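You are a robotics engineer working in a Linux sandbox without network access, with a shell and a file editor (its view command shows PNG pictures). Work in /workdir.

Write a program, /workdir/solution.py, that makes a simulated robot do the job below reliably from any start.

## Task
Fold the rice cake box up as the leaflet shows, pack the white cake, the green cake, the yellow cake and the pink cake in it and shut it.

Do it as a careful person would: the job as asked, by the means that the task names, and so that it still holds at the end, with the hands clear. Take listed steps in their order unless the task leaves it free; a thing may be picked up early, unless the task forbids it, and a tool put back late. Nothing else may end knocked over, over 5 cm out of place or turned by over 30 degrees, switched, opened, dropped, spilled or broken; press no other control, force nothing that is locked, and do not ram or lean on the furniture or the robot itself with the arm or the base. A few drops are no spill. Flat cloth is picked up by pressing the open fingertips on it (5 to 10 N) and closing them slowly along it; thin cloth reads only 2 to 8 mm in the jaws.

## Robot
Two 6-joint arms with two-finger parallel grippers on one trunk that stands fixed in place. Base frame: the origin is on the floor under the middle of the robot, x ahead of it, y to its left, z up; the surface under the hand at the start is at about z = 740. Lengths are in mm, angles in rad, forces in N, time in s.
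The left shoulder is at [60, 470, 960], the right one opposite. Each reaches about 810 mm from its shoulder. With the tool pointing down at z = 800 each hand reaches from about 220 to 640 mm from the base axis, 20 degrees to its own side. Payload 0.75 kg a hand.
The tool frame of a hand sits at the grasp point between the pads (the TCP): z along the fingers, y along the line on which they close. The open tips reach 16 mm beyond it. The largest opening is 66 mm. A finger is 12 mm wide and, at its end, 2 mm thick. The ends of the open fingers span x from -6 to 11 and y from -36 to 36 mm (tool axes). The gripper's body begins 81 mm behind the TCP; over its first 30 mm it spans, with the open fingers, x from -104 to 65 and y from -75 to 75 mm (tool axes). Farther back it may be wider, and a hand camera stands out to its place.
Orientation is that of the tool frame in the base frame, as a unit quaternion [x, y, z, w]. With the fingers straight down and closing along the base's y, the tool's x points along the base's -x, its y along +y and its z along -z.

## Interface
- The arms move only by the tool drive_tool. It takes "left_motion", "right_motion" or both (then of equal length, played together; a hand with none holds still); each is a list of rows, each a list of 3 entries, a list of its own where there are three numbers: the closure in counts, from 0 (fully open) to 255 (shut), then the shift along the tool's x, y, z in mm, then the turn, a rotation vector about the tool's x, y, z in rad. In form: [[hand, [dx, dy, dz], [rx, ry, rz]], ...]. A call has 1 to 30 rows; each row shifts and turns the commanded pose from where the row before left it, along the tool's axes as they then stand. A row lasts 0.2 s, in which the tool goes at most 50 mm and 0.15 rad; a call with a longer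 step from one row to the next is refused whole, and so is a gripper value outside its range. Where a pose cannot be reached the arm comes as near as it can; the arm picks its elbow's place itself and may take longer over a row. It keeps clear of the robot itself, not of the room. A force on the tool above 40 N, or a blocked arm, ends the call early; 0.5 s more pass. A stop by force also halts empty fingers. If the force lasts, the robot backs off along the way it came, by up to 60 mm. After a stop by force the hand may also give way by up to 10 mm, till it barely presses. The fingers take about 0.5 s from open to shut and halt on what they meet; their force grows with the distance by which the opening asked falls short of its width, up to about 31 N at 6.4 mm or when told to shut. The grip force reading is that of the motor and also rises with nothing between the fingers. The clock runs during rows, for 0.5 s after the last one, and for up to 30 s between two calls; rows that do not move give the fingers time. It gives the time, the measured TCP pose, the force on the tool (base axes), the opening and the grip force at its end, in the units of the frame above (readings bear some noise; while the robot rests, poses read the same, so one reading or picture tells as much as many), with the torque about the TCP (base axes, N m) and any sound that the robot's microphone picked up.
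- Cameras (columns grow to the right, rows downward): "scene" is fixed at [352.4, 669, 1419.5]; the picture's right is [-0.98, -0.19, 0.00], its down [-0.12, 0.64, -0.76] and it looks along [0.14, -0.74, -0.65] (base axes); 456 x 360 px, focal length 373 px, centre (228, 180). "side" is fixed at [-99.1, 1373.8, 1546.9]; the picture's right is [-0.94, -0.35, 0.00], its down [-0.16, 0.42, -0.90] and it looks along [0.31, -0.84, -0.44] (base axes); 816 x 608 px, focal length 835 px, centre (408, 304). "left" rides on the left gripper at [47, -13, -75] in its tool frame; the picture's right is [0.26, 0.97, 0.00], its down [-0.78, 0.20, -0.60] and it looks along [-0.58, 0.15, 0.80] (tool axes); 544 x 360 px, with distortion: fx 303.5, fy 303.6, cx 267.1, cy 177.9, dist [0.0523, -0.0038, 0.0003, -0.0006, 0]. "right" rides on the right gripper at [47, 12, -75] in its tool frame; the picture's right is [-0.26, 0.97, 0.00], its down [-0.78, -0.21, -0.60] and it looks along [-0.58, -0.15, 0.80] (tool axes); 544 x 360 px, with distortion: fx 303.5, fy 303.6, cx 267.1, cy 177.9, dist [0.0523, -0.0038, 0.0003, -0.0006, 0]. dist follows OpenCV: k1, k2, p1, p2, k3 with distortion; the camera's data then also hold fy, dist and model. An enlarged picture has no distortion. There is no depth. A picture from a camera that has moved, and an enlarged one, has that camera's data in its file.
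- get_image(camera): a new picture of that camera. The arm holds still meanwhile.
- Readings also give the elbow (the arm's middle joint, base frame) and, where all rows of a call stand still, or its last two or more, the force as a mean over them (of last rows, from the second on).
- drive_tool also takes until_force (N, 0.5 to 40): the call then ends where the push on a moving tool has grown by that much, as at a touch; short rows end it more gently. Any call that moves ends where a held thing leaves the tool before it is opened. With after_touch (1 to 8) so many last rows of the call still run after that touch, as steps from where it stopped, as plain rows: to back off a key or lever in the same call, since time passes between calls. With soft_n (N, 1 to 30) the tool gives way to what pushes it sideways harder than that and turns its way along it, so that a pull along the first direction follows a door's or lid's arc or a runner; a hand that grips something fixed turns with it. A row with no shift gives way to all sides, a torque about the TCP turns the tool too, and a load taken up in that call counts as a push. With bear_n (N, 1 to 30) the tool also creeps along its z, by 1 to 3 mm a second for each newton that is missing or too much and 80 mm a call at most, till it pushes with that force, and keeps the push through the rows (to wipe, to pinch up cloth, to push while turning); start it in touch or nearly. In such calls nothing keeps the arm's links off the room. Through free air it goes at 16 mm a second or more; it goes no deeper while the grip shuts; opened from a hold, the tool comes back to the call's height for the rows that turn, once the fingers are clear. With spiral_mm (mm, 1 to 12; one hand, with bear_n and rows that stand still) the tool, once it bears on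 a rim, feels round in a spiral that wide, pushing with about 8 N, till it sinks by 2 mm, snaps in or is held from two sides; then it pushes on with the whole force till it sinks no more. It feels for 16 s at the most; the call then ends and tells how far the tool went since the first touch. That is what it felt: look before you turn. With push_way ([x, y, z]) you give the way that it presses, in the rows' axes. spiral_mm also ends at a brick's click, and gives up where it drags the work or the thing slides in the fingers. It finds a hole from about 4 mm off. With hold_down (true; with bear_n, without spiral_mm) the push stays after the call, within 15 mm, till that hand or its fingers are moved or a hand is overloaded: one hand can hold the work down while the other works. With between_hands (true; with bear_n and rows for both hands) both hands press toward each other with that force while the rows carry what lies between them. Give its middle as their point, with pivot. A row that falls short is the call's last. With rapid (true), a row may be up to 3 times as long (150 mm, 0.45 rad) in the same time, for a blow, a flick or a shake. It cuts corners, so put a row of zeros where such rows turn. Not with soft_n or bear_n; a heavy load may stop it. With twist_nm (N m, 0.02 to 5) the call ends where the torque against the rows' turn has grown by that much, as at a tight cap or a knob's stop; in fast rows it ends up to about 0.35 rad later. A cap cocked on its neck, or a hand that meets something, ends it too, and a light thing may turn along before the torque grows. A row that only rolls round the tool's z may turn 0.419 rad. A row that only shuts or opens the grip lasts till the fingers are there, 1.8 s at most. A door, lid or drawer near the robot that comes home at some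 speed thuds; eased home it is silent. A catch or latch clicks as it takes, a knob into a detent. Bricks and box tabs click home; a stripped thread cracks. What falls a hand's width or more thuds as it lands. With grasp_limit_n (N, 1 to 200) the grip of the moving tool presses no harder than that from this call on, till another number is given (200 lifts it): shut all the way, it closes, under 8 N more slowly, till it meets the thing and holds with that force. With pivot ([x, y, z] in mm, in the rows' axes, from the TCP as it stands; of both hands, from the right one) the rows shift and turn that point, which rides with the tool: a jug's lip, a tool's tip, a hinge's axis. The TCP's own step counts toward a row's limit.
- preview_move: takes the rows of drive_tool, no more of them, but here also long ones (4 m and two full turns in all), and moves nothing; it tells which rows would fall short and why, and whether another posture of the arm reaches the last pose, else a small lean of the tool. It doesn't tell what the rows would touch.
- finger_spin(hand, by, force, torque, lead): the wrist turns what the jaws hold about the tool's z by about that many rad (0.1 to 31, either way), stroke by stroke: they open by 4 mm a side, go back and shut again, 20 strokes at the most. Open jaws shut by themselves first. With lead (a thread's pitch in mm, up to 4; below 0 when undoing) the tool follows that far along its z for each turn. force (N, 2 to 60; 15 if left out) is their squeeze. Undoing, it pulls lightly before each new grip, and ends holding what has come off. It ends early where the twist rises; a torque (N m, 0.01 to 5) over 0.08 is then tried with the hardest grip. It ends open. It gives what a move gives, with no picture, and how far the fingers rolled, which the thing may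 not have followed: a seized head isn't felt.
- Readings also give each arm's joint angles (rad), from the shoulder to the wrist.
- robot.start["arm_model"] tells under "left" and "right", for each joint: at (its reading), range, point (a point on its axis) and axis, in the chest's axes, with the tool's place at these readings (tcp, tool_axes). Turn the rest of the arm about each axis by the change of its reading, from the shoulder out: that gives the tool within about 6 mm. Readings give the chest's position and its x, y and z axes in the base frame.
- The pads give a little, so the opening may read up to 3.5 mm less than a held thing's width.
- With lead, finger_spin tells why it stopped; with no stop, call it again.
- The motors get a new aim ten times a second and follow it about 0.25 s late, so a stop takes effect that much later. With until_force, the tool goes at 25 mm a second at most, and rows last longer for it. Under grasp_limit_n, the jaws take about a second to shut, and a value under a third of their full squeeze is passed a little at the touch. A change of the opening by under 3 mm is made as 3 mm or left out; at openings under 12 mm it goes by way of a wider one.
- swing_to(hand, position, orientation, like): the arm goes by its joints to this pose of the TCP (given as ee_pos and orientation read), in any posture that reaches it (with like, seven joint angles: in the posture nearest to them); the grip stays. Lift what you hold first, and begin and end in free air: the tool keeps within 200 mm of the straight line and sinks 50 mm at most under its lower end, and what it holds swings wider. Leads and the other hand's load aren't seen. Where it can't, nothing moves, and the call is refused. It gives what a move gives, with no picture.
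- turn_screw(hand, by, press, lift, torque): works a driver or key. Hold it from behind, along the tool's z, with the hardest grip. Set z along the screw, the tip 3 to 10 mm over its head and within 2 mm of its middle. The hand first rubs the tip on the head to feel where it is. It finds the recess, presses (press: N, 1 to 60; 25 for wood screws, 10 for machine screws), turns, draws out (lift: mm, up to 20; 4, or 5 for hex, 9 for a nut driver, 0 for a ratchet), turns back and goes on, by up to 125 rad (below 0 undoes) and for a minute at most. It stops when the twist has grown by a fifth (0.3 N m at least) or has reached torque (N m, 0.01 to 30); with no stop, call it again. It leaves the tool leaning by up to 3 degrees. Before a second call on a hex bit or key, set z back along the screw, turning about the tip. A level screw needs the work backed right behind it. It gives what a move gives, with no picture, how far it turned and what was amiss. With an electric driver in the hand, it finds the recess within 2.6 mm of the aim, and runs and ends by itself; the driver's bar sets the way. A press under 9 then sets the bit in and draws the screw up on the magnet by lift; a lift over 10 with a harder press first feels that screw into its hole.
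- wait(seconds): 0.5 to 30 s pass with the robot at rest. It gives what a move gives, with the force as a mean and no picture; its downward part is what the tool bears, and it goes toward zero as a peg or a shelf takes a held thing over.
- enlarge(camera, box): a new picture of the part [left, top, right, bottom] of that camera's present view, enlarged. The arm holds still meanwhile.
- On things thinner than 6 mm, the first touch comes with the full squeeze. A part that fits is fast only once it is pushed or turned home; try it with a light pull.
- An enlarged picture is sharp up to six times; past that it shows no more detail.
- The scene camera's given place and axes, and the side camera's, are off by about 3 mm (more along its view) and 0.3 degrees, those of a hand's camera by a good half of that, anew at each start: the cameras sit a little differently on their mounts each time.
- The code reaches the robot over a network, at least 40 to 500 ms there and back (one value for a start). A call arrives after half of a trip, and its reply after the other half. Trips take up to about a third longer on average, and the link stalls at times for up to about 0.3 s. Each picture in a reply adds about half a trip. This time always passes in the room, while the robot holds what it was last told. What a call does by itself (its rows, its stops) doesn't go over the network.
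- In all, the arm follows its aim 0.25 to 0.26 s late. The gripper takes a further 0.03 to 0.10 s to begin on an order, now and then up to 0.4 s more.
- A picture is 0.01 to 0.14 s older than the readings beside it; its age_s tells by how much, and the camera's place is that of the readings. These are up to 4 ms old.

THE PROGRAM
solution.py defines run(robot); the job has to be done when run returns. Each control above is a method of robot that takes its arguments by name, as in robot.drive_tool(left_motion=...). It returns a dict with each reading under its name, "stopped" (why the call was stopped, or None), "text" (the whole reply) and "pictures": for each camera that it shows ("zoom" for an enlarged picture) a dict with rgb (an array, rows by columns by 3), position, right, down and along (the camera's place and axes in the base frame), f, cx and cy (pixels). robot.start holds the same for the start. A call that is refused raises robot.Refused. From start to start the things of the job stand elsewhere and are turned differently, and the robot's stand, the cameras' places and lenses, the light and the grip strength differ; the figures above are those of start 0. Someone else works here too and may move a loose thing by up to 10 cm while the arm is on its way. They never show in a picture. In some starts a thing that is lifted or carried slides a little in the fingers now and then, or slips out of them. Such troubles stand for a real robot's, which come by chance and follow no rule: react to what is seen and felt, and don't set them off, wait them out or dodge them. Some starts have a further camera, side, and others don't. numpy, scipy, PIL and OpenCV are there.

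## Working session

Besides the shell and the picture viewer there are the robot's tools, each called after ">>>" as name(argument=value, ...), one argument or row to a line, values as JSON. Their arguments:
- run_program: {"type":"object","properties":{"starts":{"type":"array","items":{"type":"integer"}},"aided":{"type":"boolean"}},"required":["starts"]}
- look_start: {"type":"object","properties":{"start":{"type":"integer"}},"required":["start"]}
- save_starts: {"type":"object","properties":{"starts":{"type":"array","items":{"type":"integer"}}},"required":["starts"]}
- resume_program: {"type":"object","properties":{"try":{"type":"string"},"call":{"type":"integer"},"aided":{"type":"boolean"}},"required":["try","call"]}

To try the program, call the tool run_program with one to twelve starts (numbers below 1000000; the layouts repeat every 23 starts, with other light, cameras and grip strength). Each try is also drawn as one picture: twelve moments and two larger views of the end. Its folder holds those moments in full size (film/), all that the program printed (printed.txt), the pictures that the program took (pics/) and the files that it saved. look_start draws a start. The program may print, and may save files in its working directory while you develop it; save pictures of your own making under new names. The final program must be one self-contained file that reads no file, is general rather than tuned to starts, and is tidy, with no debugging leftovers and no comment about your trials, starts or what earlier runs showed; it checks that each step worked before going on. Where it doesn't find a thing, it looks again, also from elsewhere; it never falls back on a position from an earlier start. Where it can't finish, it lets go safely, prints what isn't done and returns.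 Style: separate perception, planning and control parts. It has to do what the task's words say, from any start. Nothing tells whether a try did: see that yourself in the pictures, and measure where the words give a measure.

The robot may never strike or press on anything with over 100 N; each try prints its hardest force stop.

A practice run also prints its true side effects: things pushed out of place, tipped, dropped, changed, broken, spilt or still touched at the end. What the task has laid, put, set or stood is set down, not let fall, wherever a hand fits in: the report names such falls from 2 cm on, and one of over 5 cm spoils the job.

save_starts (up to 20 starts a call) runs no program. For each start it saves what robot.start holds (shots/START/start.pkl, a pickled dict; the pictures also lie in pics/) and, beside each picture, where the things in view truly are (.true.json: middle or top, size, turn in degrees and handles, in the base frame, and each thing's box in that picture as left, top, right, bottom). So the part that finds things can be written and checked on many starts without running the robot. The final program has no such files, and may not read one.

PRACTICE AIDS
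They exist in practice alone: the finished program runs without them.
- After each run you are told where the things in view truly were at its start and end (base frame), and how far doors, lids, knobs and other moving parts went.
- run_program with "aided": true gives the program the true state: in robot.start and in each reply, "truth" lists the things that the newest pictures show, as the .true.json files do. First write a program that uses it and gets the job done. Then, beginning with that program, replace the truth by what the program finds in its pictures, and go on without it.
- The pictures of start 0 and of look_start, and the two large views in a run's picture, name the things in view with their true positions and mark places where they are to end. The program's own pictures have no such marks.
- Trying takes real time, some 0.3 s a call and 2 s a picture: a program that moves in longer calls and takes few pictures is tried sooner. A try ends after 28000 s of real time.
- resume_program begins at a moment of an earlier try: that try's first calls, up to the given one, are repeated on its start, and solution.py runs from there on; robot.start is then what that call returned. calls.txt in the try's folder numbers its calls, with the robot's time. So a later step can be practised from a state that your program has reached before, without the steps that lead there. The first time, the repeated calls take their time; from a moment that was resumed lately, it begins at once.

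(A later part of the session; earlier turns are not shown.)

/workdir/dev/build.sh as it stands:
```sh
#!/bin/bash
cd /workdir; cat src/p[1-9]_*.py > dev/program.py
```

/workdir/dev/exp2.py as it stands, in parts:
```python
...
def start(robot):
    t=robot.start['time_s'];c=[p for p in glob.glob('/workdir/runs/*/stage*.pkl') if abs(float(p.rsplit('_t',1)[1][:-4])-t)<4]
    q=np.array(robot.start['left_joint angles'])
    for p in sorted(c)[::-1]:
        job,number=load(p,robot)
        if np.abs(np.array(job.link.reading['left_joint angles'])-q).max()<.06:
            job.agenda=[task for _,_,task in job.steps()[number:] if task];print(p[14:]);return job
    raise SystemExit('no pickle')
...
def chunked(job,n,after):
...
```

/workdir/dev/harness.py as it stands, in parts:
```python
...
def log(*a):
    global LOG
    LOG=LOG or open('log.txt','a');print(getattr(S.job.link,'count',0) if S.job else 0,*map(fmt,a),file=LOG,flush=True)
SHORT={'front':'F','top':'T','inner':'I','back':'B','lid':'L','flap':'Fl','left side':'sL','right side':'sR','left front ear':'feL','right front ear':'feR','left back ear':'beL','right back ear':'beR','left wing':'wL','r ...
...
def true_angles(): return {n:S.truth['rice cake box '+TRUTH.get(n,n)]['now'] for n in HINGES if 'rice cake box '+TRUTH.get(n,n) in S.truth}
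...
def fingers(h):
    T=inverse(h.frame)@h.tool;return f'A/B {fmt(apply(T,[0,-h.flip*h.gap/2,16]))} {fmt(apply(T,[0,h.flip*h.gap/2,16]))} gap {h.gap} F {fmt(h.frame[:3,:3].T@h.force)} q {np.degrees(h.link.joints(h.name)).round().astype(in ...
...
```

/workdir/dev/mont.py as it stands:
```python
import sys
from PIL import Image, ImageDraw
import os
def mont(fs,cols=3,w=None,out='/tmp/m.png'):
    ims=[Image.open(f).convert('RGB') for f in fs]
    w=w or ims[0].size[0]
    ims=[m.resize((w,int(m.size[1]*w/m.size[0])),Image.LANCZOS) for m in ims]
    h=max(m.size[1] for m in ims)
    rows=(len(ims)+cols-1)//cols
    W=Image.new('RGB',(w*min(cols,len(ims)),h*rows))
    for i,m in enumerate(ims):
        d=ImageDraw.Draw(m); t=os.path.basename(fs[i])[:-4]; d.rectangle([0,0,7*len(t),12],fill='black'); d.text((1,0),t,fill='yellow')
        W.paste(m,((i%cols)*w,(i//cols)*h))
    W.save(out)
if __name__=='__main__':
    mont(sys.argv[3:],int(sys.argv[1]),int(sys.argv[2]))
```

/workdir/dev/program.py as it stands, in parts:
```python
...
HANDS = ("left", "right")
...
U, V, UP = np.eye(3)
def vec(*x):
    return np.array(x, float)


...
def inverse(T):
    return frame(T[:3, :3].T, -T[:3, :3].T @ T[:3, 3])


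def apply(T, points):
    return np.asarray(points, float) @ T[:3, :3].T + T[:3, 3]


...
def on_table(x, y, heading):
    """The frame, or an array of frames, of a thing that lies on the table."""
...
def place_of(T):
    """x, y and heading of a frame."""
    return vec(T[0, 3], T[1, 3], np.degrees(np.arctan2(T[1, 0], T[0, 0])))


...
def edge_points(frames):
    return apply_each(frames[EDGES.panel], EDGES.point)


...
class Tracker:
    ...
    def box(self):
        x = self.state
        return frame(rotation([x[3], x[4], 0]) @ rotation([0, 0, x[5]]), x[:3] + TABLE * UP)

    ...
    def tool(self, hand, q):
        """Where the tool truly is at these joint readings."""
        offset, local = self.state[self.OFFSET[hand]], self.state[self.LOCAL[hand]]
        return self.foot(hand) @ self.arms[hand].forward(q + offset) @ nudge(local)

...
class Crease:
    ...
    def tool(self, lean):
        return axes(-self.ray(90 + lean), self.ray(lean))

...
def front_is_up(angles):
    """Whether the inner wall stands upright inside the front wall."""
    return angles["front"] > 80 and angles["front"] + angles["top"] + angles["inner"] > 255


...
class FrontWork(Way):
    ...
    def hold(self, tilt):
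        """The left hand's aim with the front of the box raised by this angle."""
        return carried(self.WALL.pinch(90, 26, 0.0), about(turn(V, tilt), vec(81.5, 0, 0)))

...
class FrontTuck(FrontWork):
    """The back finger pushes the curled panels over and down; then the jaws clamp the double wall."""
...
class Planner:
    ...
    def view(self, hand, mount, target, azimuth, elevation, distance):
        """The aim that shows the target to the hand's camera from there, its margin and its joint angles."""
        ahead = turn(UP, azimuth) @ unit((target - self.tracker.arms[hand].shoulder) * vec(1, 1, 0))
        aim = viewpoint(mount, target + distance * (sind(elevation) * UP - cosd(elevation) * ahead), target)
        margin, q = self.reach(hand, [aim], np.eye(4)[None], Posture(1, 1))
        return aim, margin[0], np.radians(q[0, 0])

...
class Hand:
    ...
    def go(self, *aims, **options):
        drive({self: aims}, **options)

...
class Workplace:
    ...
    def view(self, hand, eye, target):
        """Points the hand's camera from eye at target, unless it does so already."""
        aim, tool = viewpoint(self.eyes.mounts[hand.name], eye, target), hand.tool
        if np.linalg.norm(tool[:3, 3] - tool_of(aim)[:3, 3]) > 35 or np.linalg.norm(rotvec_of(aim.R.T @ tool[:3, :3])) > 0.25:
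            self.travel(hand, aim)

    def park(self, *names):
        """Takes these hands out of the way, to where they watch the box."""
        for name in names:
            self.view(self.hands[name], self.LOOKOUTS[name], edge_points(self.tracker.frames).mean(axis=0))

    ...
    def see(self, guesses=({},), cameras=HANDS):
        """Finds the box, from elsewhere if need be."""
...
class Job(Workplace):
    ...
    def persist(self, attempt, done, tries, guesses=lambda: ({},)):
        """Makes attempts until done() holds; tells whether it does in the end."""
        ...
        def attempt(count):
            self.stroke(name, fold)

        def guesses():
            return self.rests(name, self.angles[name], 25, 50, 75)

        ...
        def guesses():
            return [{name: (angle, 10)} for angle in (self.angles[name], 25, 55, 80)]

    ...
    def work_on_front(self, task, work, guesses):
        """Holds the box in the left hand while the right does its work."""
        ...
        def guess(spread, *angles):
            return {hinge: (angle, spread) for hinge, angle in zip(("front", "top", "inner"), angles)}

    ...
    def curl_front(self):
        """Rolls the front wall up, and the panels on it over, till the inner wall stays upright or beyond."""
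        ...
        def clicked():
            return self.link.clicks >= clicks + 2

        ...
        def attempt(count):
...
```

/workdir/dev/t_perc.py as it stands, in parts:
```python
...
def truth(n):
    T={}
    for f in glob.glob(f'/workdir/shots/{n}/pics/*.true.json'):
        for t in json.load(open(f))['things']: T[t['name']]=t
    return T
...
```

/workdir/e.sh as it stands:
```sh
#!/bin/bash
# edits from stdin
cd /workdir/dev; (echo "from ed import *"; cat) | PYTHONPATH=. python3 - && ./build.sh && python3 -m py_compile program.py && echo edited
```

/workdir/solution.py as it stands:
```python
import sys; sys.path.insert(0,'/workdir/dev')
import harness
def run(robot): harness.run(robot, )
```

```bash
cd /workdir; sed -n '/===== 12/,$p' runs/089_start99/log.txt | cut -c1-210 | tail -n +6 | grep -v "^[0-9]* reach\|gripped l" | head -50; cd runs/089_start99; python3 /workdir/dev/mont.py 3 440 v0504_left.jpg v0505_right.jpg v0506_scene.jpg v0528_left.jpg v0529_right.jpg v0530_scene.jpg v0552_left.jpg v0553_right.jpg v0554_scene.jpg
```

```text
566 look lr 221/296 [349 111 51] err[-5.0 1.0 -0.0] T=56(7) I=34(1) feL=71(87) sR=79(78)
569 look lr 239/311 [350 110 51] err[-4.0 0.0 0.0] T=56(7) I=34(1) feL=71(87) sR=75(78) feR=79(81) beR=89(87)
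577 look rSC 280/375 [347 111 51] err[-5.0 0.0 -0.0] F=47(50) T=56(7) I=34(1) feL=70(87) sR=80(78)
598 LOST lrSC 168/751,176/717,220/732,168/742,194/720,232/731 [347 111 51] err[-27.0 -28.0 -6.0] T=56(8) I=34(6)
599 look lrSCSI 595/955,624/948,724/968 [370 139 56] err[-4.0 -0.0 -1.0] F=50 T=20(8) I=-6(6)
599 route [370 139 56] -> [356 111 50] 3 1s
603 look lr 232/298 [370 139 57] err[-4.0 0.0 -0.0] T=20(8) I=-7(6) feL=72(87)
612 look lr 232/289 [359 112 51] err[-4.0 1.0 -0.0] T=21(8) I=-6(6) feL=72(86) sR=76(77)
616 look lr 281/320 [358 111 50] err[-5.0 0.0 -1.0] T=21(8) I=-6(6) feL=72(86)
624 look rSC 314/408 [360 108 51] err[-4.0 -0.0 -0.0] T=20(8) I=-6(6) feL=71(87)
645 look lrSC 590/792,418/784,404/830 [363 109 51] err[-3.0 -1.0 0.0] F=90(90) T=81(75) I=99(104) feL=89 sR=90 feR=90(90)
648 look lr 316/366 [363 109 51] err[-3.0 -1.0 0.0] T=81(75) I=99(104)
656 look rSC 258/332 [362 110 51] err[-4.0 0.0 0.0] T=81(75) I=99(104)
677 look lrSC 590/742,518/774,524/784 [366 115 52] err[-3.0 0.0 0.0] T=81(76) I=99(103)
680 look lr 313/362 [366 115 52] err[-3.0 0.0 0.0] T=81(76) I=99(103)
688 look rSC 267/351 [364 116 52] err[-4.0 0.0 0.0] T=81(76) I=99(103)
709 look lrSC 600/754,543/784,542/792 [367 115 53] err[-4.0 -0.0 -0.0] T=81(75) I=99(104) beR=86
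712 look lr 317/363 [367 115 53] err[-4.0 -0.0 -0.0] T=81(75) I=99(104)
720 look rSC 272/342 [368 114 53] err[-4.0 0.0 -0.0] T=80(75) I=99(104)
733   >> right hand out of reach, approached as far as the arm can: row 2 (row 2: joint 2 at its end (1 is at the shoulder); short by 9.0 mm and 0.0 rad)
741 look lr 110/149,144/178,122/188 [371 115 53] err[-4.0 0.0 0.0] F=52(51) T=61(46) I=38(62) sR=90(83) feR=90(82)
741 TROUBLE the inner wall does not click in
752 look lr 296/315 [370 115 53] err[-5.0 -0.0 0.0] T=58(46) I=46(62) sR=89(83) feR=90(82)
760 look rSC 298/360 [371 113 53] err[-4.0 -0.0 0.0] T=52(46) I=52(62) sR=86(83) feR=90(82)
781 look lrSC 542/780,614/790,530/800 [368 108 52] err[-4.0 -0.0 0.0] T=55(51) I=56(61) feL=87 feR=89(83) beR=83
784 look lr 286/320 [368 108 52] err[-4.0 -0.0 0.0] T=56(51) I=56(61) feR=89(83)
792 look rSC 301/352 [370 105 52] err[-4.0 0.0 0.0] T=55(51) I=56(61) sL=91(90) feR=89(83)
813 look lrSC 543/816,590/824,532/820 [370 104 52] err[-4.0 -0.0 0.0] F=49(52) T=58(51) I=46(61) feR=89(83)
816 look lr 284/316 [370 103 52] err[-4.0 -1.0 0.0] T=59(51) I=46(61) feR=89(83) beR=83(86)
824 look rSC 286/353 [371 104 52] err[-4.0 -1.0 0.0] T=59(51) I=49(61) feR=89(83) beR=83(86)
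845 look lrSC 494/764,537/728,497/773 [376 109 53] err[-3.0 -0.0 0.0] F=52(52) T=52(52) I=32(34) feR=86(82)
848 look lr 242/293 [375 108 53] err[-4.0 -1.0 0.0] feR=86(82) beR=83(86)
856 look rSC 280/359 [377 109 53] err[-3.0 -0.0 0.0] tilt1 feR=86(82) beR=83(86)
867 STOP stopped in row 7 (right hand): the held thing left the tool; the commanded pose is now the measured one [[0.0, 1.0, 0.0], [6.0, 10.0, -0.0]]
878 look lrSC 520/698,546/710,502/744 [381 115 55] err[-4.0 -0.0 -0.0] feR=86(82)
878 route [381 115 55] -> [353 101 49] 3 1s
882 look lr 210/264 [381 115 54] err[-4.0 -0.0 -1.0] feR=85(82) beR=83(86)
891 look lr 250/312 [358 101 49] err[-3.0 -1.0 0.0] sL=88(88) feR=85(82)
895 look lr 292/336 [357 101 49] err[-4.0 -1.0 0.0] I=31(34) feR=85(82)
903 look rSC 224/350,224/353 [363 93 50] err[-1.0 -4.0 1.0] tilt2 I=30(34) sR=87(83)
924 look lrSC 526/784,596/818,542/830 [361 99 50] err[-3.0 -0.0 -0.0] I=35(40) feR=85(82)
924 TROUBLE the inner wall does not click in
924 GIVEN UP the inner wall does not click in
```

View /tmp/m.png

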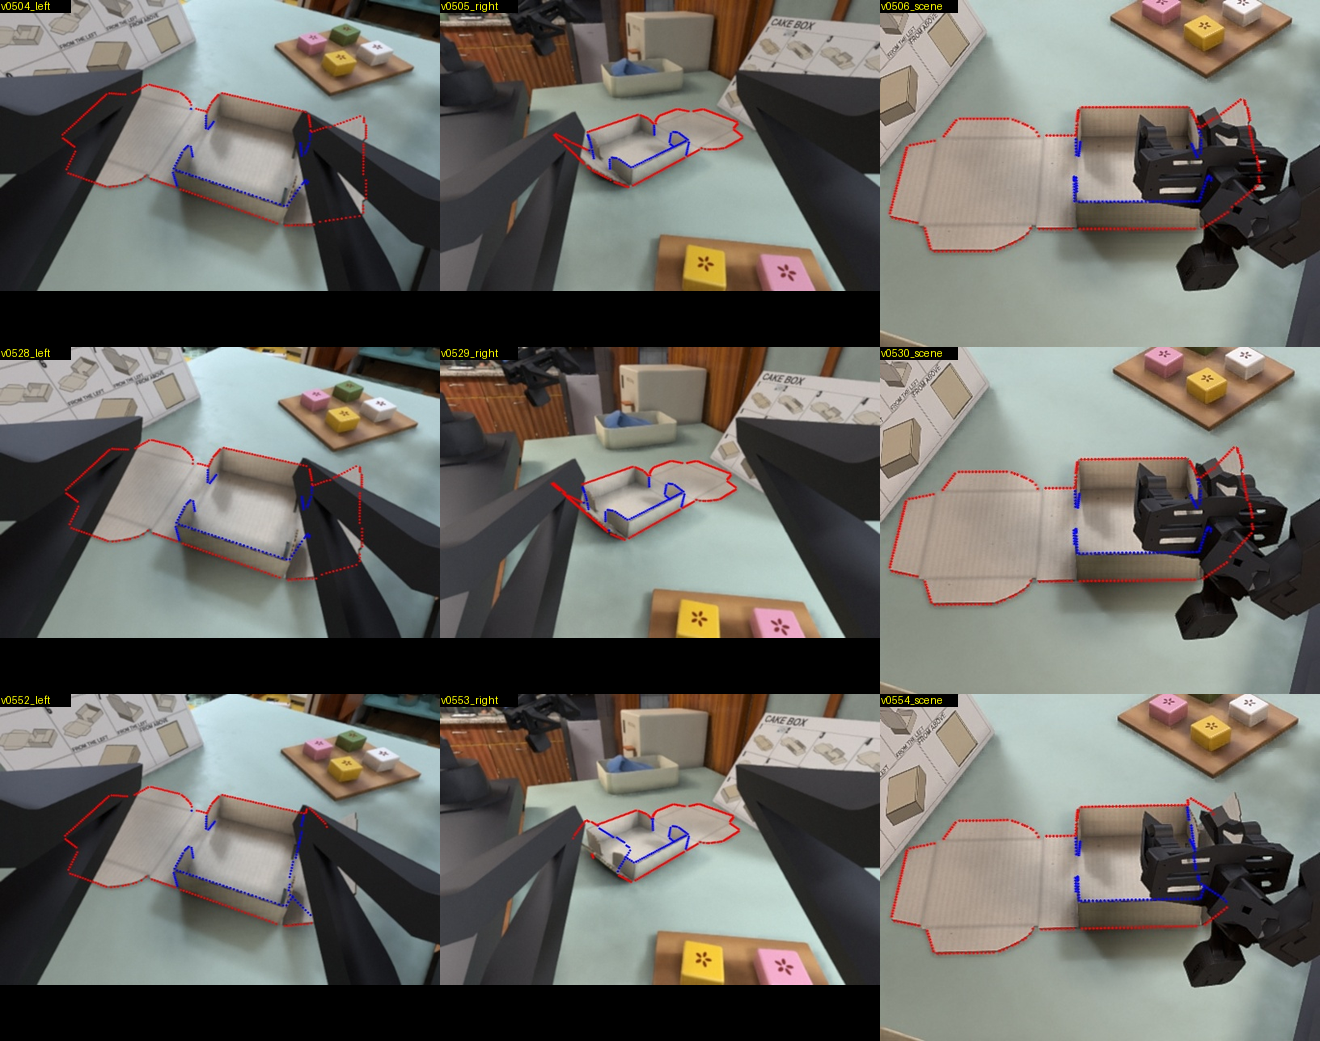

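```bash
cd /workdir; grep -n "heard" runs/089_start99/log.txt | cut -c1-120; for r in runs/088_* runs/089_*; do echo -n "${r#runs/} "; sed -n '/===== 11/,/===== 13/p' $r/log.txt | grep -E "heard|=====|look lrSC|look lrSCSI|gripped l.*" | grep -v gripped | sed -E 's/^[0-9]+ =====( 1[23])?.*/|/; s/^[0-9]+ +>> heard.*/*/; s/^[0-9]+ look \S+ \S+ \[([0-9-]+) ([0-9-]+) ([0-9.-]+)\] err\[[^]]*\]( tilt.)?/h\3/; s/ (s[LR]|fe[LR]|be[LR]|B|L|Fl|w[LR])=[0-9-]+(\([0-9-]+\))?//g' | tr '\n' ' '; echo; done
```

```text
088_start58 | h32 F=47(47) T=40(46) I=7(2) | * | 
088_start59 | h21.8 F=47(48) T=42(44) I=5(2) | * h53 F=89(90) T=81(79) I=99(100) | 
088_start60 | h50 F=42(43) T=3(1) h52 F=48(48) T=44(49) I=9(2) | * h48 F=89(90) T=80(80) I=99(99) | 
088_start61 | h33 F=47(47) T=38(40) I=5(2) | * h51 F=89 T=82(80) I=101 | 
088_start62 | h18.3 F=47(47) T=33(30) I=-3(1) | * h37 F=88(90) T=81(80) I=99(99) | 
088_start63 | h28.7 F=47(47) T=58(42) I=37(2) | * h36 F=88(90) T=80(81) I=99(98) | 
088_start64 | h31 F=48(47) T=37(40) I=3(2) | * h23.7 F=90(90) T=81(80) I=99(99) | 
088_start65 | h26.9 F=46(47) T=37(42) I=8(2) | * h40 F=89 T=80(80) I=99 | 
088_start66 | h21.3 F=47(47) T=39(44) I=6(2) | * h21.8 F=90(90) T=80(79) I=99(100) | 
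088_start67 | h46 F=48 T=41(47) I=8(2) | * h53 F=90(90) T=81(79) I=99(100) | 
088_start68 | h41 F=48 T=41(48) I=9(2) | * h36 F=89(90) T=80(80) I=99(99) | 
088_start70 | h19.1 F=47(47) T=39(39) I=3(4) | * h50 F=89(90) T=81(79) I=99(100) | 
089_start100 | h51 F=44 T=39(47) I=10(2) | * h52 F=87(90) T=80(80) I=99(99) | 
089_start101 | h50 F=46 T=44(48) I=7(2) | * h51 F=88(90) T=81(80) I=99(99) | 
089_start102 | h26.6 F=45(47) T=35(32) | * h27.3 F=90(90) T=80(80) I=99(98) | 
089_start103 | h29.0 F=45(46) T=3(1) h37 F=50(50) T=41(47) I=9(2) | * h38 F=88 T=80(80) I=99 | 
089_start92 | h49 F=44(47) T=43(46) I=8(2) | * h45 F=87(90) T=81(81) I=99(98) | 
089_start93 | h16.8 F=48(48) T=37(40) I=4(2) | * h16.9 F=89(90) T=80(79) I=99(100) | 
089_start94 | h25.5 F=45(47) T=17(1) I=-13(1) h26.8 F=48(50) T=4(1) I=3(1) h26.9 F=53(51) T=39(45) I=7(2) | * h27.3 F=90(90) T=81(80) I=99(99) | 
089_start95 | h51 F=45(47) T=38(33) I=10(26) | * h52 F=89(90) T=81(79) I=99(100) | 
089_start96 | h43 F=41 T=3(1) I=2(1) h50 F=50 T=42(48) I=7(2) | h40 F=89 T=80(79) I=99 * h41 | 
089_start97 | h25.7 F=46(47) T=41(44) I=7(2) | * h39 F=89 T=80(80) I=99 | 
089_start98 | h33 F=48(47) T=38(41) I=4(2) | * h40 F=89 T=80(80) I=99 | 
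089_start99 | h19.8 F=45(47) T=5(1) h20.5 T=22(7) I=-10(1) h21.3 F=50(50) T=56(7) I=34(1) | h56 F=50 T=20(8) I=-6(6) h51 F=90(90) T=81(75) I=99(104) h52 T=81(76) I=99(103) h53 T=81(75) I=99(104) h52 T=55(51) I=56(61) h52 F=49(52) T=58(51) I=46(61) h53 F=52(52) T=52(52) I=32(34) h55 h50 I=35(40) 
```

```bash
cd /workdir; for r in runs/089_start99 runs/089_start94 runs/089_start96 runs/089_start103; do sed -n '1,/===== 1 /p' $r/log.txt | grep -E "look rSC" | awk '{printf "%s ",$4}'; echo; done; grep -n "" dev/exp2.py | head -60; ls runs/089_start99/*.pkl | tail -4; cd runs/089_start99; python3 /workdir/dev/mont.py 2 640 v0492_right.jpg v0493_scene.jpg v0655_right.jpg v0656_scene.jpg
```

```text
398/536 306/411 288/382 376/476 350/450 
404/498 367/467 356/407 312/376 360/408 
520/536 412/436 398/408 446/464 482/509 
373/482 295/365 333/408 316/400 195/262 
1:from harness import *
2:import harness
3:def start(robot):
4:    t=robot.start['time_s'];c=[p for p in glob.glob('/workdir/runs/*/stage*.pkl') if abs(float(p.rsplit('_t',1)[1][:-4])-t)<4]
5:    q=np.array(robot.start['left_joint angles'])
6:    for p in sorted(c)[::-1]:
7:        job,number=load(p,robot)
8:        if np.abs(np.array(job.link.reading['left_joint angles'])-q).max()<.06:
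9:            job.agenda=[task for _,_,task in job.steps()[number:] if task];print(p[14:]);return job
10:    raise SystemExit('no pickle')
11:def tr(job,hand,names,tag='',cams=('scene',)):
12:    """true state; fingers in the true box frame"""
13:    for c in cams: job.link.call('get_image',camera=c)
14:    b=S.truth['rice cake box'];ta=true_angles();T=on_table(*b['centre'][:2],b['yaw']+90)
15:    d=place_of(inverse(tr.T0)@T) if getattr(tr,'T0',None) is not None else np.zeros(3)
16:    log(tag,'moved',d.round(),f"t{b['tilt']}",' '.join(f"{SHORT[n]}={ta.get(n,-99):.0f}"+('' if 'rice cake box '+TRUTH.get(n,n) in S.fresh else '?') for n in names),fingers(hand)[4:].split(' q')[0],f'{hand.squeeze:.0f}')
17:    return T
18:def chunked(job,n,after):
19:    old=job.link.robot.drive_tool
20:    class R:
21:        def __getattr__(s,k): return getattr(job._robot,k)
22:    job._robot=job.link.robot;r=R();job.link.robot=r
23:    def drive_tool(**k):
24:        keys=[x for x in k if x.endswith('_motion')];m=len(k[keys[0]])
25:        for i in range(0,m,n):
26:            rep=job._robot.drive_tool(**{**k,**{x:k[x][i:i+n] for x in keys}});job.link.reading=rep;S.fresh=set()
27:            if i+n>=m or rep['stopped']: return rep
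28:            for line in rep['text'].split('\n'):
29:                if 'heard' in line: log('  >>',line);job.link.clicks+=line.count('click')
30:            after()
31:    r.drive_tool=drive_tool
32:def side(robot,name='right side',n=3,fold=160):
33:    job=start(robot)
34:    for i in range(n):
35:        way=job.approach(partial(Straddle.ways,name)).way;hand=job.hands[next(iter(way.keys))];s=Stroke(hand,way,0)
36:        tr.T0=None;tr.T0=tr(job,hand,[name],'over');s.seat();tr(job,hand,[name],'seat')
37:        def w(f):
38:            def p(*a,**k): f(*a,**k);i and a[0]>20 and tr(job,hand,[name],f'l{a[0]:.0f}')
39:            return p
40:        s.push=w(s.push);s.follow=w(s.follow)
41:        try: r=s.fold(fold);s.leave()
42:        except Stopped: job.free_hands();r=120
43:        tr(job,hand,[name],'left')
44:        job.tracker.loosen(8,3);job.see(job.rests(name,spring_back(r),way.angle))
45:def probe(robot,name='right side'):
46:    job=start(robot)
47:    way=job.approach(partial(Straddle.ways,name)).way;hand=job.hands[next(iter(way.keys))];way.depth=70
48:    def say(tag):
49:        T=inverse(hand.frame)@hand.tool;a=apply(T,[0,-hand.flip*hand.gap/2,16]);log(tag,'A',a[1:],'F',(hand.frame[:3,:3].T@hand.force)[1:],'dq',((hand.link.joints('left')-hand.servo.q)*1000).round())
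50:    for lean in(0,20,38):
51:        hand.go(shifted(way.aim(lean,24,24),30*UP),learn=.8);hand.go(shifted(way.aim(lean,24,24),12*UP),step=15,learn=.8);say(f'{lean} air')
52:        for z,p in((0,0),(0,8),(0,14),(0,22),(0,30),(0,22),(0,14),(0,5),(0,0)):
53:            hand.go(shifted(way.aim(lean,24,24,p),z*UP),step=4,ramp=4,hold=2);say(f'{lean} p{p}')
54:    hand.go(shifted(way.aim(38,24,24),40*UP))
55:def front(robot,n=4,tops=(-45,20)):
56:    job=start(robot);left,right=job.hands.values();names=['front','top','inner','right side','right front ear','left front ear']
57:    def show(tag=''):
58:        job.link.call('get_image',camera='scene');ta=true_angles();b=S.truth['rice cake box']
59:        T=inverse(on_table(*b['centre'][:2],b['yaw']+90))@frame(np.eye(3),show.err)@right.tool
60:        log(tag,f"t{b['tilt']} z{b['centre'][2]-741}",' '.join(f"{SHORT[n]}={ta.get(n,-99)}"+('' if 'rice cake box '+TRUTH.get(n,n) in S.fresh else '?') for n in names),
runs/089_start99/stage09_c357_t586.8.pkl
runs/089_start99/stage10_c445_t721.4.pkl
runs/089_start99/stage11_c470_t767.1.pkl
runs/089_start99/stage12_c554_t937.5.pkl
```

View /tmp/m.png

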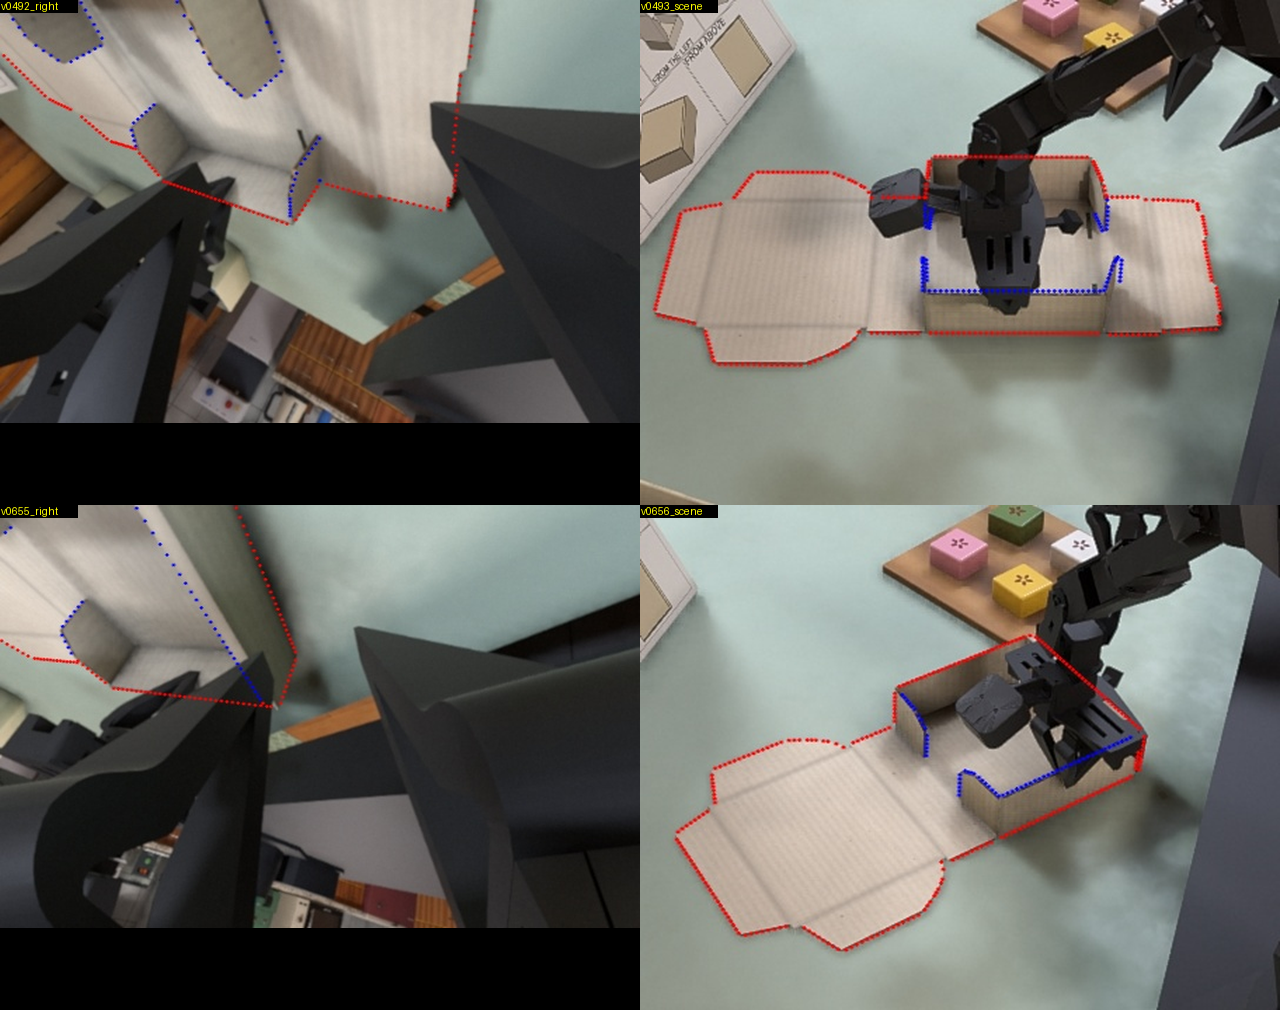

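```bash
cd /workdir; cat ex.sh; cat >> dev/exp2.py <<'E'
def spy_front(robot,n=3,steps=('curl_front',),pics=False):
    job=start(robot);left,right=job.hands.values();names=['front','top','inner','left front ear','right front ear','right side']
    def show():
        if right.frame is not None and left.servo.gap==0 and np.linalg.norm(right.tool[:3,3]-job.tracker.box[:3,3])<230:
            r=job._robot.get_image(camera='side' if 'side' in job.eyes.fixed else 'scene');t=r['truth']
            for x in (t['things'] if isinstance(t,dict) else t): S.truth[x['name']]=x
            b=S.truth['rice cake box'];ta=true_angles();T=on_table(*b['centre'][:2],b['yaw']+90)
            if getattr(show,'T0',None) is None: show.T0=T
            log('  ',place_of(inverse(show.T0)@T).round().astype(int).tolist(),f"t{b['tilt']}",' '.join(f"{SHORT[k]}{ta.get(k,-99):.0f}" for k in names),fingers(right)[4:].split(' q')[0])
    chunked(job,n,show)
    for s in steps:
        try: getattr(job,s)()
        except Failure as e: log('FAIL',e)
E
./ex.sh "spy_front(robot)"
```

```text
#!/bin/bash
cd /workdir; dev/build.sh
printf "import sys; sys.path.insert(0,'/workdir/dev')\nimport exp2\ndef run(robot): exp2.$1\n" > solution.py
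```

>>> resume_program(
  try="089_start99",
  call=470,
  aided=true,
)

```text
start 99: the program ran to its end; ended at 870 s after 113 calls; force stops 1, the hardest at 40 N; side effects: none; picture: runs/090_start99/film.png
truly, at the start (base frame, mm): rice cake box middle [327.0, 148.0, 741.0], turned -70.0 degrees; white cake middle [374.0, -194.0, 767.0], turned -29.0 degrees; rice cake box inside top [329.0, 149.0, 743.0], turned -70.0 degrees; green cake middle [459.0, -237.0, 767.0], turned -21.0 degrees; yellow cake middle [416.0, -108.0, 767.0], turned -33.0 degrees; pink cake middle [502.0, -151.0, 767.0], turned -25.0 degrees; rice cake box right side middle [365.0, 44.0, 741.0], turned to 0.0 degrees (shut 90.0, open 0.0); rice cake box back wall middle [427.0, 185.0, 741.0], turned to -0.0 degrees (shut 90.0, open 0.0); rice cake box front wall middle [227.0, 112.0, 741.0], turned to -0.0 degrees (shut 90.0, open 0.0); rice cake box right back ear middle [464.0, 80.0, 741.0], turned to 0.0 degrees (shut 90.0, open 0.0); rice cake box right front ear middle [264.0, 7.0, 741.0], turned to -0.0 degrees (shut 90.0, open 0.0); cake board middle [438.0, -173.0, 746.0], turned -27.0 degrees; rice cake box wall top middle [201.0, 102.0, 741.0], turned to -0.0 degrees (shut 90.0, open 0.0); rice cake box left side middle [289.0, 253.0, 741.0], turned to 0.0 degrees (shut 90.0, open 0.0); rice cake box inner wall middle [175.0, 93.0, 741.0], turned to -0.0 degrees (shut 90.0, open 0.0); rice cake box left back ear middle [388.0, 289.0, 741.0], turned to 0.0 degrees (shut 90.0, open 0.0)
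truly, at the end (base frame, mm): rice cake box middle [425.0, 220.0, 742.0], turned -70.0 degrees; white cake middle [374.0, -194.0, 767.0], turned -29.0 degrees; rice cake box inside top [427.0, 221.0, 743.0], turned -70.0 degrees; green cake middle [459.0, -237.0, 767.0], turned -21.0 degrees; yellow cake middle [416.0, -108.0, 767.0], turned -33.0 degrees; pink cake middle [502.0, -151.0, 767.0], turned -25.0 degrees; rice cake box left side middle [395.0, 302.0, 766.0], turned to 88.1 degrees (shut 90.0, open 0.0); rice cake box left front ear middle [330.0, 246.0, 767.0], turned to 85.4 degrees (shut 90.0, open 0.0); rice cake box inner wall middle [300.0, 173.0, 802.0], turned to 1.3 degrees (shut 90.0, open 0.0); rice cake box left back ear middle [479.0, 304.0, 767.0], turned to 86.8 degrees (shut 90.0, open 0.0); rice cake box wall top middle [316.0, 179.0, 781.0], turned to 1.3 degrees (shut 90.0, open 0.0); cake board middle [438.0, -173.0, 746.0], turned -27.0 degrees; rice cake box front wall middle [334.0, 186.0, 760.0], turned to 48.4 degrees (shut 90.0, open 0.0); rice cake box right front ear middle [370.0, 132.0, 771.0], turned to 80.8 degrees (shut 90.0, open 0.0); rice cake box back wall middle [525.0, 257.0, 742.0], turned to -0.1 degrees (shut 90.0, open 0.0); rice cake box right back ear middle [522.0, 188.0, 771.0], turned to 87.1 degrees (shut 90.0, open 0.0)
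truly, parts that move: rice cake box right side turns from 90 (shut) to 0 (open) degrees: 0 at the start, 0 to 144.7 on the way, 79 at the end; rice cake box back wall turns from 90 (shut) to 0 (open) degrees: -0 at the start, -11.6 to 12.1 on the way, -0.1 at the end; rice cake box front wall turns from 90 (shut) to 0 (open) degrees: -0 at the start, -1.1 to 91 on the way, 48.4 at the end; rice cake box right back ear turns from 90 (shut) to 0 (open) degrees: 0 at the start, -19.4 to 161.5 on the way, 87.1 at the end; rice cake box right front ear turns from 90 (shut) to 0 (open) degrees: -0 at the start, -17.5 to 156.3 on the way, 80.8 at the end; rice cake box wall top turns from 90 (shut) to 0 (open) degrees: -0 at the start, -0 to 11.8 on the way, 1.3 at the end; rice cake box left side turns from 90 (shut) to 0 (open) degrees: 0 at the start, -0.2 to 157 on the way, 88.1 at the end; rice cake box inner wall turns from 90 (shut) to 0 (open) degrees: -0 at the start, -0.1 to 10.3 on the way, 1.3 at the end
089_start99/stage11_c470_t767.1.pkl
```

```bash
cd /workdir; cut -c1-200 runs/090_start99/log.txt | head -70
```

```text
470 route [309 373 -22.3] -> [407 219 19.7] 12 1s
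470 reach Slide m=22 l+1+1
473 look lr 308/402 [309 373 -22.3] err[-2.0 2.0 -0.0] sL=93(89) feL=70(76) beL=84(87) sR=80(81) feR=80(81) beR=89(88)
476 gripped l A/B [4.7 84 24.8] [4.7 86 24.9] gap 1.8 F [-1.0 -1.0 1.8] q [5, 13, 136, -2, 28, -8] 33.9
482 look lr 293/354 [419 219 19.6] err[-3.0 0.0 -0.0] feL=70(76)
482 reach FrontCurl m=14 l+1+1 r+1+1
485 look lr 298/364 [419 219 19.6] err[-3.0 0.0 -0.0] feL=70(76)
488 gripped l A/B [4.2 87 23.4] [4.1 89 23.4] gap 1.8 F [0.5 -0.4 1.1] q [26, 25, 115, 1, 40, 52] 33.2
490    [0, 0, 0] t1 F1 T0 I-0 feL76 feR80 sR81 [-135 -85 123] [-192 -77 90] gap 65.9 F [-5.9 -6.6 1.0]
493 look rSC 274/437 [420 217 19.4] err[-2.0 -3.0 -1.0] tilt1 sL=90(88) feL=71(76) beL=87(87) sR=82(81)
493    [2, -2, -1] t8 F1 T0 I-0 feL76 feR80 sR81 [-144 -64 116] [-199 -65 80] gap 65.9 F [-4.2 -6.6 1.7]
493    [6, -2, -1] t17 F1 T0 I-0 feL76 feR80 sR81 [-144 -64 116] [-199 -65 80] gap 65.9 F [-3.8 -5.0 1.1]
494    [7, -1, -1] t19 F1 T0 I-0 feL76 feR80 sR81 [-133 -67 110] [-188 -67 74] gap 65.9 F [-5.3 -7.0 1.5]
494    [7, -1, -1] t19 F1 T0 I-0 feL76 feR80 sR81 [-117 -67 89] [-172 -67 53] gap 65.9 F [-5.2 -5.9 2.7]
495    [4, 0, -1] t13 F-1 T0 I-0 feL76 feR80 sR81 [-107 -66 76] [-162 -66 40] gap 65.9 F [-6.1 -5.5 2.7]
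495    [4, 0, 0] t6 F6 T4 I4 feL76 feR80 sR81 [-107 -67 74] [-163 -67 38] gap 65.9 F [-4.6 -4.5 1.0]
495    [2, -2, 0] t3 F13 T9 I8 feL76 feR80 sR81 [-108 -66 73] [-163 -66 37] gap 65.9 F [-3.8 -4.3 1.0]
496    [4, 0, 0] t2 F25 T12 I10 feL78 feR80 sR81 [-95 -66 83] [-147 -67 54] gap 59.8 F [-10.4 -9.5 1.2]
496    [7, 1, 1] t2 F41 T10 I8 feL86 feR80 sR81 [-81 -62 92] [-126 -62 70] gap 50.0 F [-10.4 -8.5 1.6]
496    [8, 0, 2] t2 F55 T7 I6 feL87 feR81 sR81 [-66 -60 96] [-109 -60 77] gap 47.2 F [-11.0 -7.1 2.0]
496    [8, 0, 2] t2 F69 T6 I5 feL88 feR84 sR79 [-50 -58 101] [-93 -59 82] gap 47.2 F [-11.5 -6.2 2.2]
496    [8, 0, 2] t3 F83 T5 I4 feL89 feR88 sR79 [-34 -58 101] [-77 -58 82] gap 47.2 F [-9.9 -6.6 3.9]
496    [11, 2, 3] t2 F91 T7 I4 feL90 feR91 sR79 [-21.1 -57 93] [-64 -58 74] gap 47.2 F [-13.9 -7.1 4.5]
496    [20, 5, 8] t2 F91 T4 I2 feL90 feR91 sR79 [-10.1 -57 81] [-54 -59 62] gap 47.5 F [-15.9 -8.7 7.0]
497    [19, 4, 8] t2 F90 T2 I2 feL90 feR90 sR79 [-10.7 -58 82] [-54 -58 64] gap 47.2 F [9.3 7.4 -2.8]
497    [7, -1, 2] t1 F84 T2 I2 feL89 feR88 sR79 [-36 -63 100] [-79 -64 81] gap 47.2 F [10.3 8.5 -3.3]
497    [4, 0, 1] t2 F69 T2 I2 feL89 feR84 sR79 [-66 -63 125] [-109 -63 106] gap 47.2 F [8.1 7.5 -2.6]
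506 look lrSC 620/887,608/809,606/890,606/878 [422 220 20.3] err[-3.0 -0.0 0.0] F=46(48) T=61(1) I=39(1) sL=88(88) feL=71(85)
```

```bash
cd /workdir; ./e.sh <<'E'
sub(p3,'over = [(120, 31, 0), (135, 33, 1), (150, 36, 2), (165, 38, 4), (178, 38, 6)]','over = [(120, 35, 0), (132, 41, 0), (144, 45, 1), (156, 46, 2), (168, 45, 4), (178, 43, 6)]')
sub(p3,'for point in ((-48, 64), (-58, 76), (-76, 86), (-100, 96), (-110, 125))]','for point in ((-46, 64), (-58, 76), (-76, 86), (-100, 96), (-110, 125))]')
sub(p3,'''    @staticmethod
    def jaws(point''','''    def bracing(self):
        """The left hand's aim while the right pushes the panels towards the lid."""
        return self.hold(0)._replace(load=np.r_[-1.5 * U - 3 * UP, 0, 0, 0])

    @staticmethod
    def jaws(point''')
sub(p5,'''            left.go(way.hold(0), spin=0.04, hold=1)
''','''            left.go(way.hold(0), way.bracing(), spin=0.04, hold=1)
''')
sub(p5,'''    def park(self, *names):
        """Takes these hands out of the way, to where they watch the box."""
        for name in names:
            self.view(self.hands[name], self.LOOKOUTS[name], edge_points(self.tracker.frames).mean(axis=0))
''','''    def park(self, *names, spot=None):
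        """Takes these hands out of the way, to where they watch the box or this spot on it."""
        target = edge_points(self.tracker.frames).mean(axis=0) if spot is None else apply(self.tracker.box, spot)
        for name in names:
            self.view(self.hands[name], self.LOOKOUTS[name], target)
''')
sub(p5,'''        self.park(*HANDS)
        self.see(guesses(), (*HANDS, "scene"))

    @staticmethod
    def front_rests''','''        self.park(*HANDS, spot=vec(-90, 0, 30))
        self.see(guesses(), (*HANDS, *self.eyes.fixed))

    @staticmethod
    def front_rests''')
sub(p5,'''"raised": guess(7, 25, 3, 2), "curled": guess(8, 50, 38, 6),''','''"raised": guess(5, 47, 3, 2), "curled": guess(6, 48, 42, 4),''')
sub(p5,'''"curled", "loose", "raised", "flat")''','''"curled", "raised", "flat")''')
sub(p5,'''        self.persist(lambda count: self.work_on_front(FrontTuck.ways, tuck, guesses),
                     lambda: clicked() and front_is_up(self.angles), 5, guesses)
''','''        def attempt(count):
            self.curl_front()
            self.work_on_front(FrontTuck.ways, tuck, guesses)

        self.persist(attempt, lambda: clicked() and front_is_up(self.angles), 5, guesses)
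''')
sub(p5,'self.front_rests("home", "loose", "curled")','self.front_rests("home", "loose", "curled", "raised")')
E
sed -i 's/{ta.get(k,-99):.0f}" for k in names),fingers(right)/{ta.get(k,-99):.1f}" for k in names),fingers(right)/' dev/exp2.py
./ex.sh "spy_front(robot,3,('curl_front','lock_front'))"
```

```text
edited
```

>>> resume_program(
  try="089_start99",
  call=470,
  aided=true,
)

```text
start 99: the program ran to its end; ended at 1067 s after 323 calls; force stops 0; side effects: none; picture: runs/091_start99/film.png
truly, at the start (base frame, mm): rice cake box middle [327.0, 148.0, 741.0], turned -70.0 degrees; white cake middle [374.0, -194.0, 767.0], turned -29.0 degrees; rice cake box inside top [329.0, 149.0, 743.0], turned -70.0 degrees; green cake middle [459.0, -237.0, 767.0], turned -21.0 degrees; yellow cake middle [416.0, -108.0, 767.0], turned -33.0 degrees; pink cake middle [502.0, -151.0, 767.0], turned -25.0 degrees; rice cake box right side middle [365.0, 44.0, 741.0], turned to 0.0 degrees (shut 90.0, open 0.0); rice cake box back wall middle [427.0, 185.0, 741.0], turned to -0.0 degrees (shut 90.0, open 0.0); rice cake box front wall middle [227.0, 112.0, 741.0], turned to -0.0 degrees (shut 90.0, open 0.0); rice cake box right back ear middle [464.0, 80.0, 741.0], turned to 0.0 degrees (shut 90.0, open 0.0); rice cake box right front ear middle [264.0, 7.0, 741.0], turned to -0.0 degrees (shut 90.0, open 0.0); cake board middle [438.0, -173.0, 746.0], turned -27.0 degrees; rice cake box wall top middle [201.0, 102.0, 741.0], turned to -0.0 degrees (shut 90.0, open 0.0); rice cake box left side middle [289.0, 253.0, 741.0], turned to 0.0 degrees (shut 90.0, open 0.0); rice cake box inner wall middle [175.0, 93.0, 741.0], turned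 to -0.0 degrees (shut 90.0, open 0.0); rice cake box left back ear middle [388.0, 289.0, 741.0], turned to 0.0 degrees (shut 90.0, open 0.0)
truly, at the end (base frame, mm): rice cake box middle [416.0, 154.0, 742.0], turned -72.0 degrees; white cake middle [374.0, -194.0, 767.0], turned -29.0 degrees; rice cake box inside top [418.0, 154.0, 743.0], turned -72.0 degrees; green cake middle [459.0, -237.0, 767.0], turned -21.0 degrees; yellow cake middle [416.0, -108.0, 767.0], turned -33.0 degrees; pink cake middle [502.0, -151.0, 767.0], turned -25.0 degrees; rice cake box left side middle [389.0, 236.0, 766.0], turned to 90.5 degrees (shut 90.0, open 0.0); cake board middle [438.0, -173.0, 746.0], turned -27.0 degrees; rice cake box wall top middle [342.0, 129.0, 791.0], turned to 80.1 degrees (shut 90.0, open 0.0); rice cake box left back ear middle [474.0, 234.0, 766.0], turned to 86.7 degrees (shut 90.0, open 0.0); rice cake box inner wall middle [345.0, 130.0, 768.0], turned to 98.9 degrees (shut 90.0, open 0.0); rice cake box front wall middle [338.0, 128.0, 766.0], turned to 89.5 degrees (shut 90.0, open 0.0); rice cake box right side middle [443.0, 71.0, 766.0], turned to 88.6 degrees (shut 90.0, open 0.0); rice cake box back wall middle [517.0, 187.0, 742.0], turned to -0.0 degrees (shut 90.0, open 0.0); rice cake box left lid wing middle [584.0, 315.0, 742.0], turned to 0.8 degrees (shut 90.0, open 0.0); rice cake box right back ear middle [510.0, 122.0, 767.0], turned to 86.9 degrees (shut 90.0, open 0.0)
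truly, parts that move: rice cake box right side turns from 90 (shut) to 0 (open) degrees: 0 at the start, 0 to 90.5 on the way, 88.6 at the end; rice cake box back wall turns from 90 (shut) to 0 (open) degrees: -0 at the start, -1.4 to 13.5 on the way, -0 at the end; rice cake box front wall turns from 90 (shut) to 0 (open) degrees: -0 at the start, -0 to 91.1 on the way, 89.5 at the end; rice cake box right back ear turns from 90 (shut) to 0 (open) degrees: 0 at the start, 0 to 87.8 on the way, 86.9 at the end; rice cake box right front ear turns from 90 (shut) to 0 (open) degrees: -0 at the start, -0 to 99.3 on the way, 89.8 at the end; rice cake box wall top turns from 90 (shut) to 0 (open) degrees: -0 at the start, -0 to 98.1 on the way, 80.1 at the end; rice cake box left side turns from 90 (shut) to 0 (open) degrees: 0 at the start, 0 to 92 on the way, 90.5 at the end; rice cake box inner wall turns from 90 (shut) to 0 (open) degrees: -0 at the start, -0.1 to 110.2 on the way, 98.9 at the end
089_start99/stage11_c470_t767.1.pkl
```

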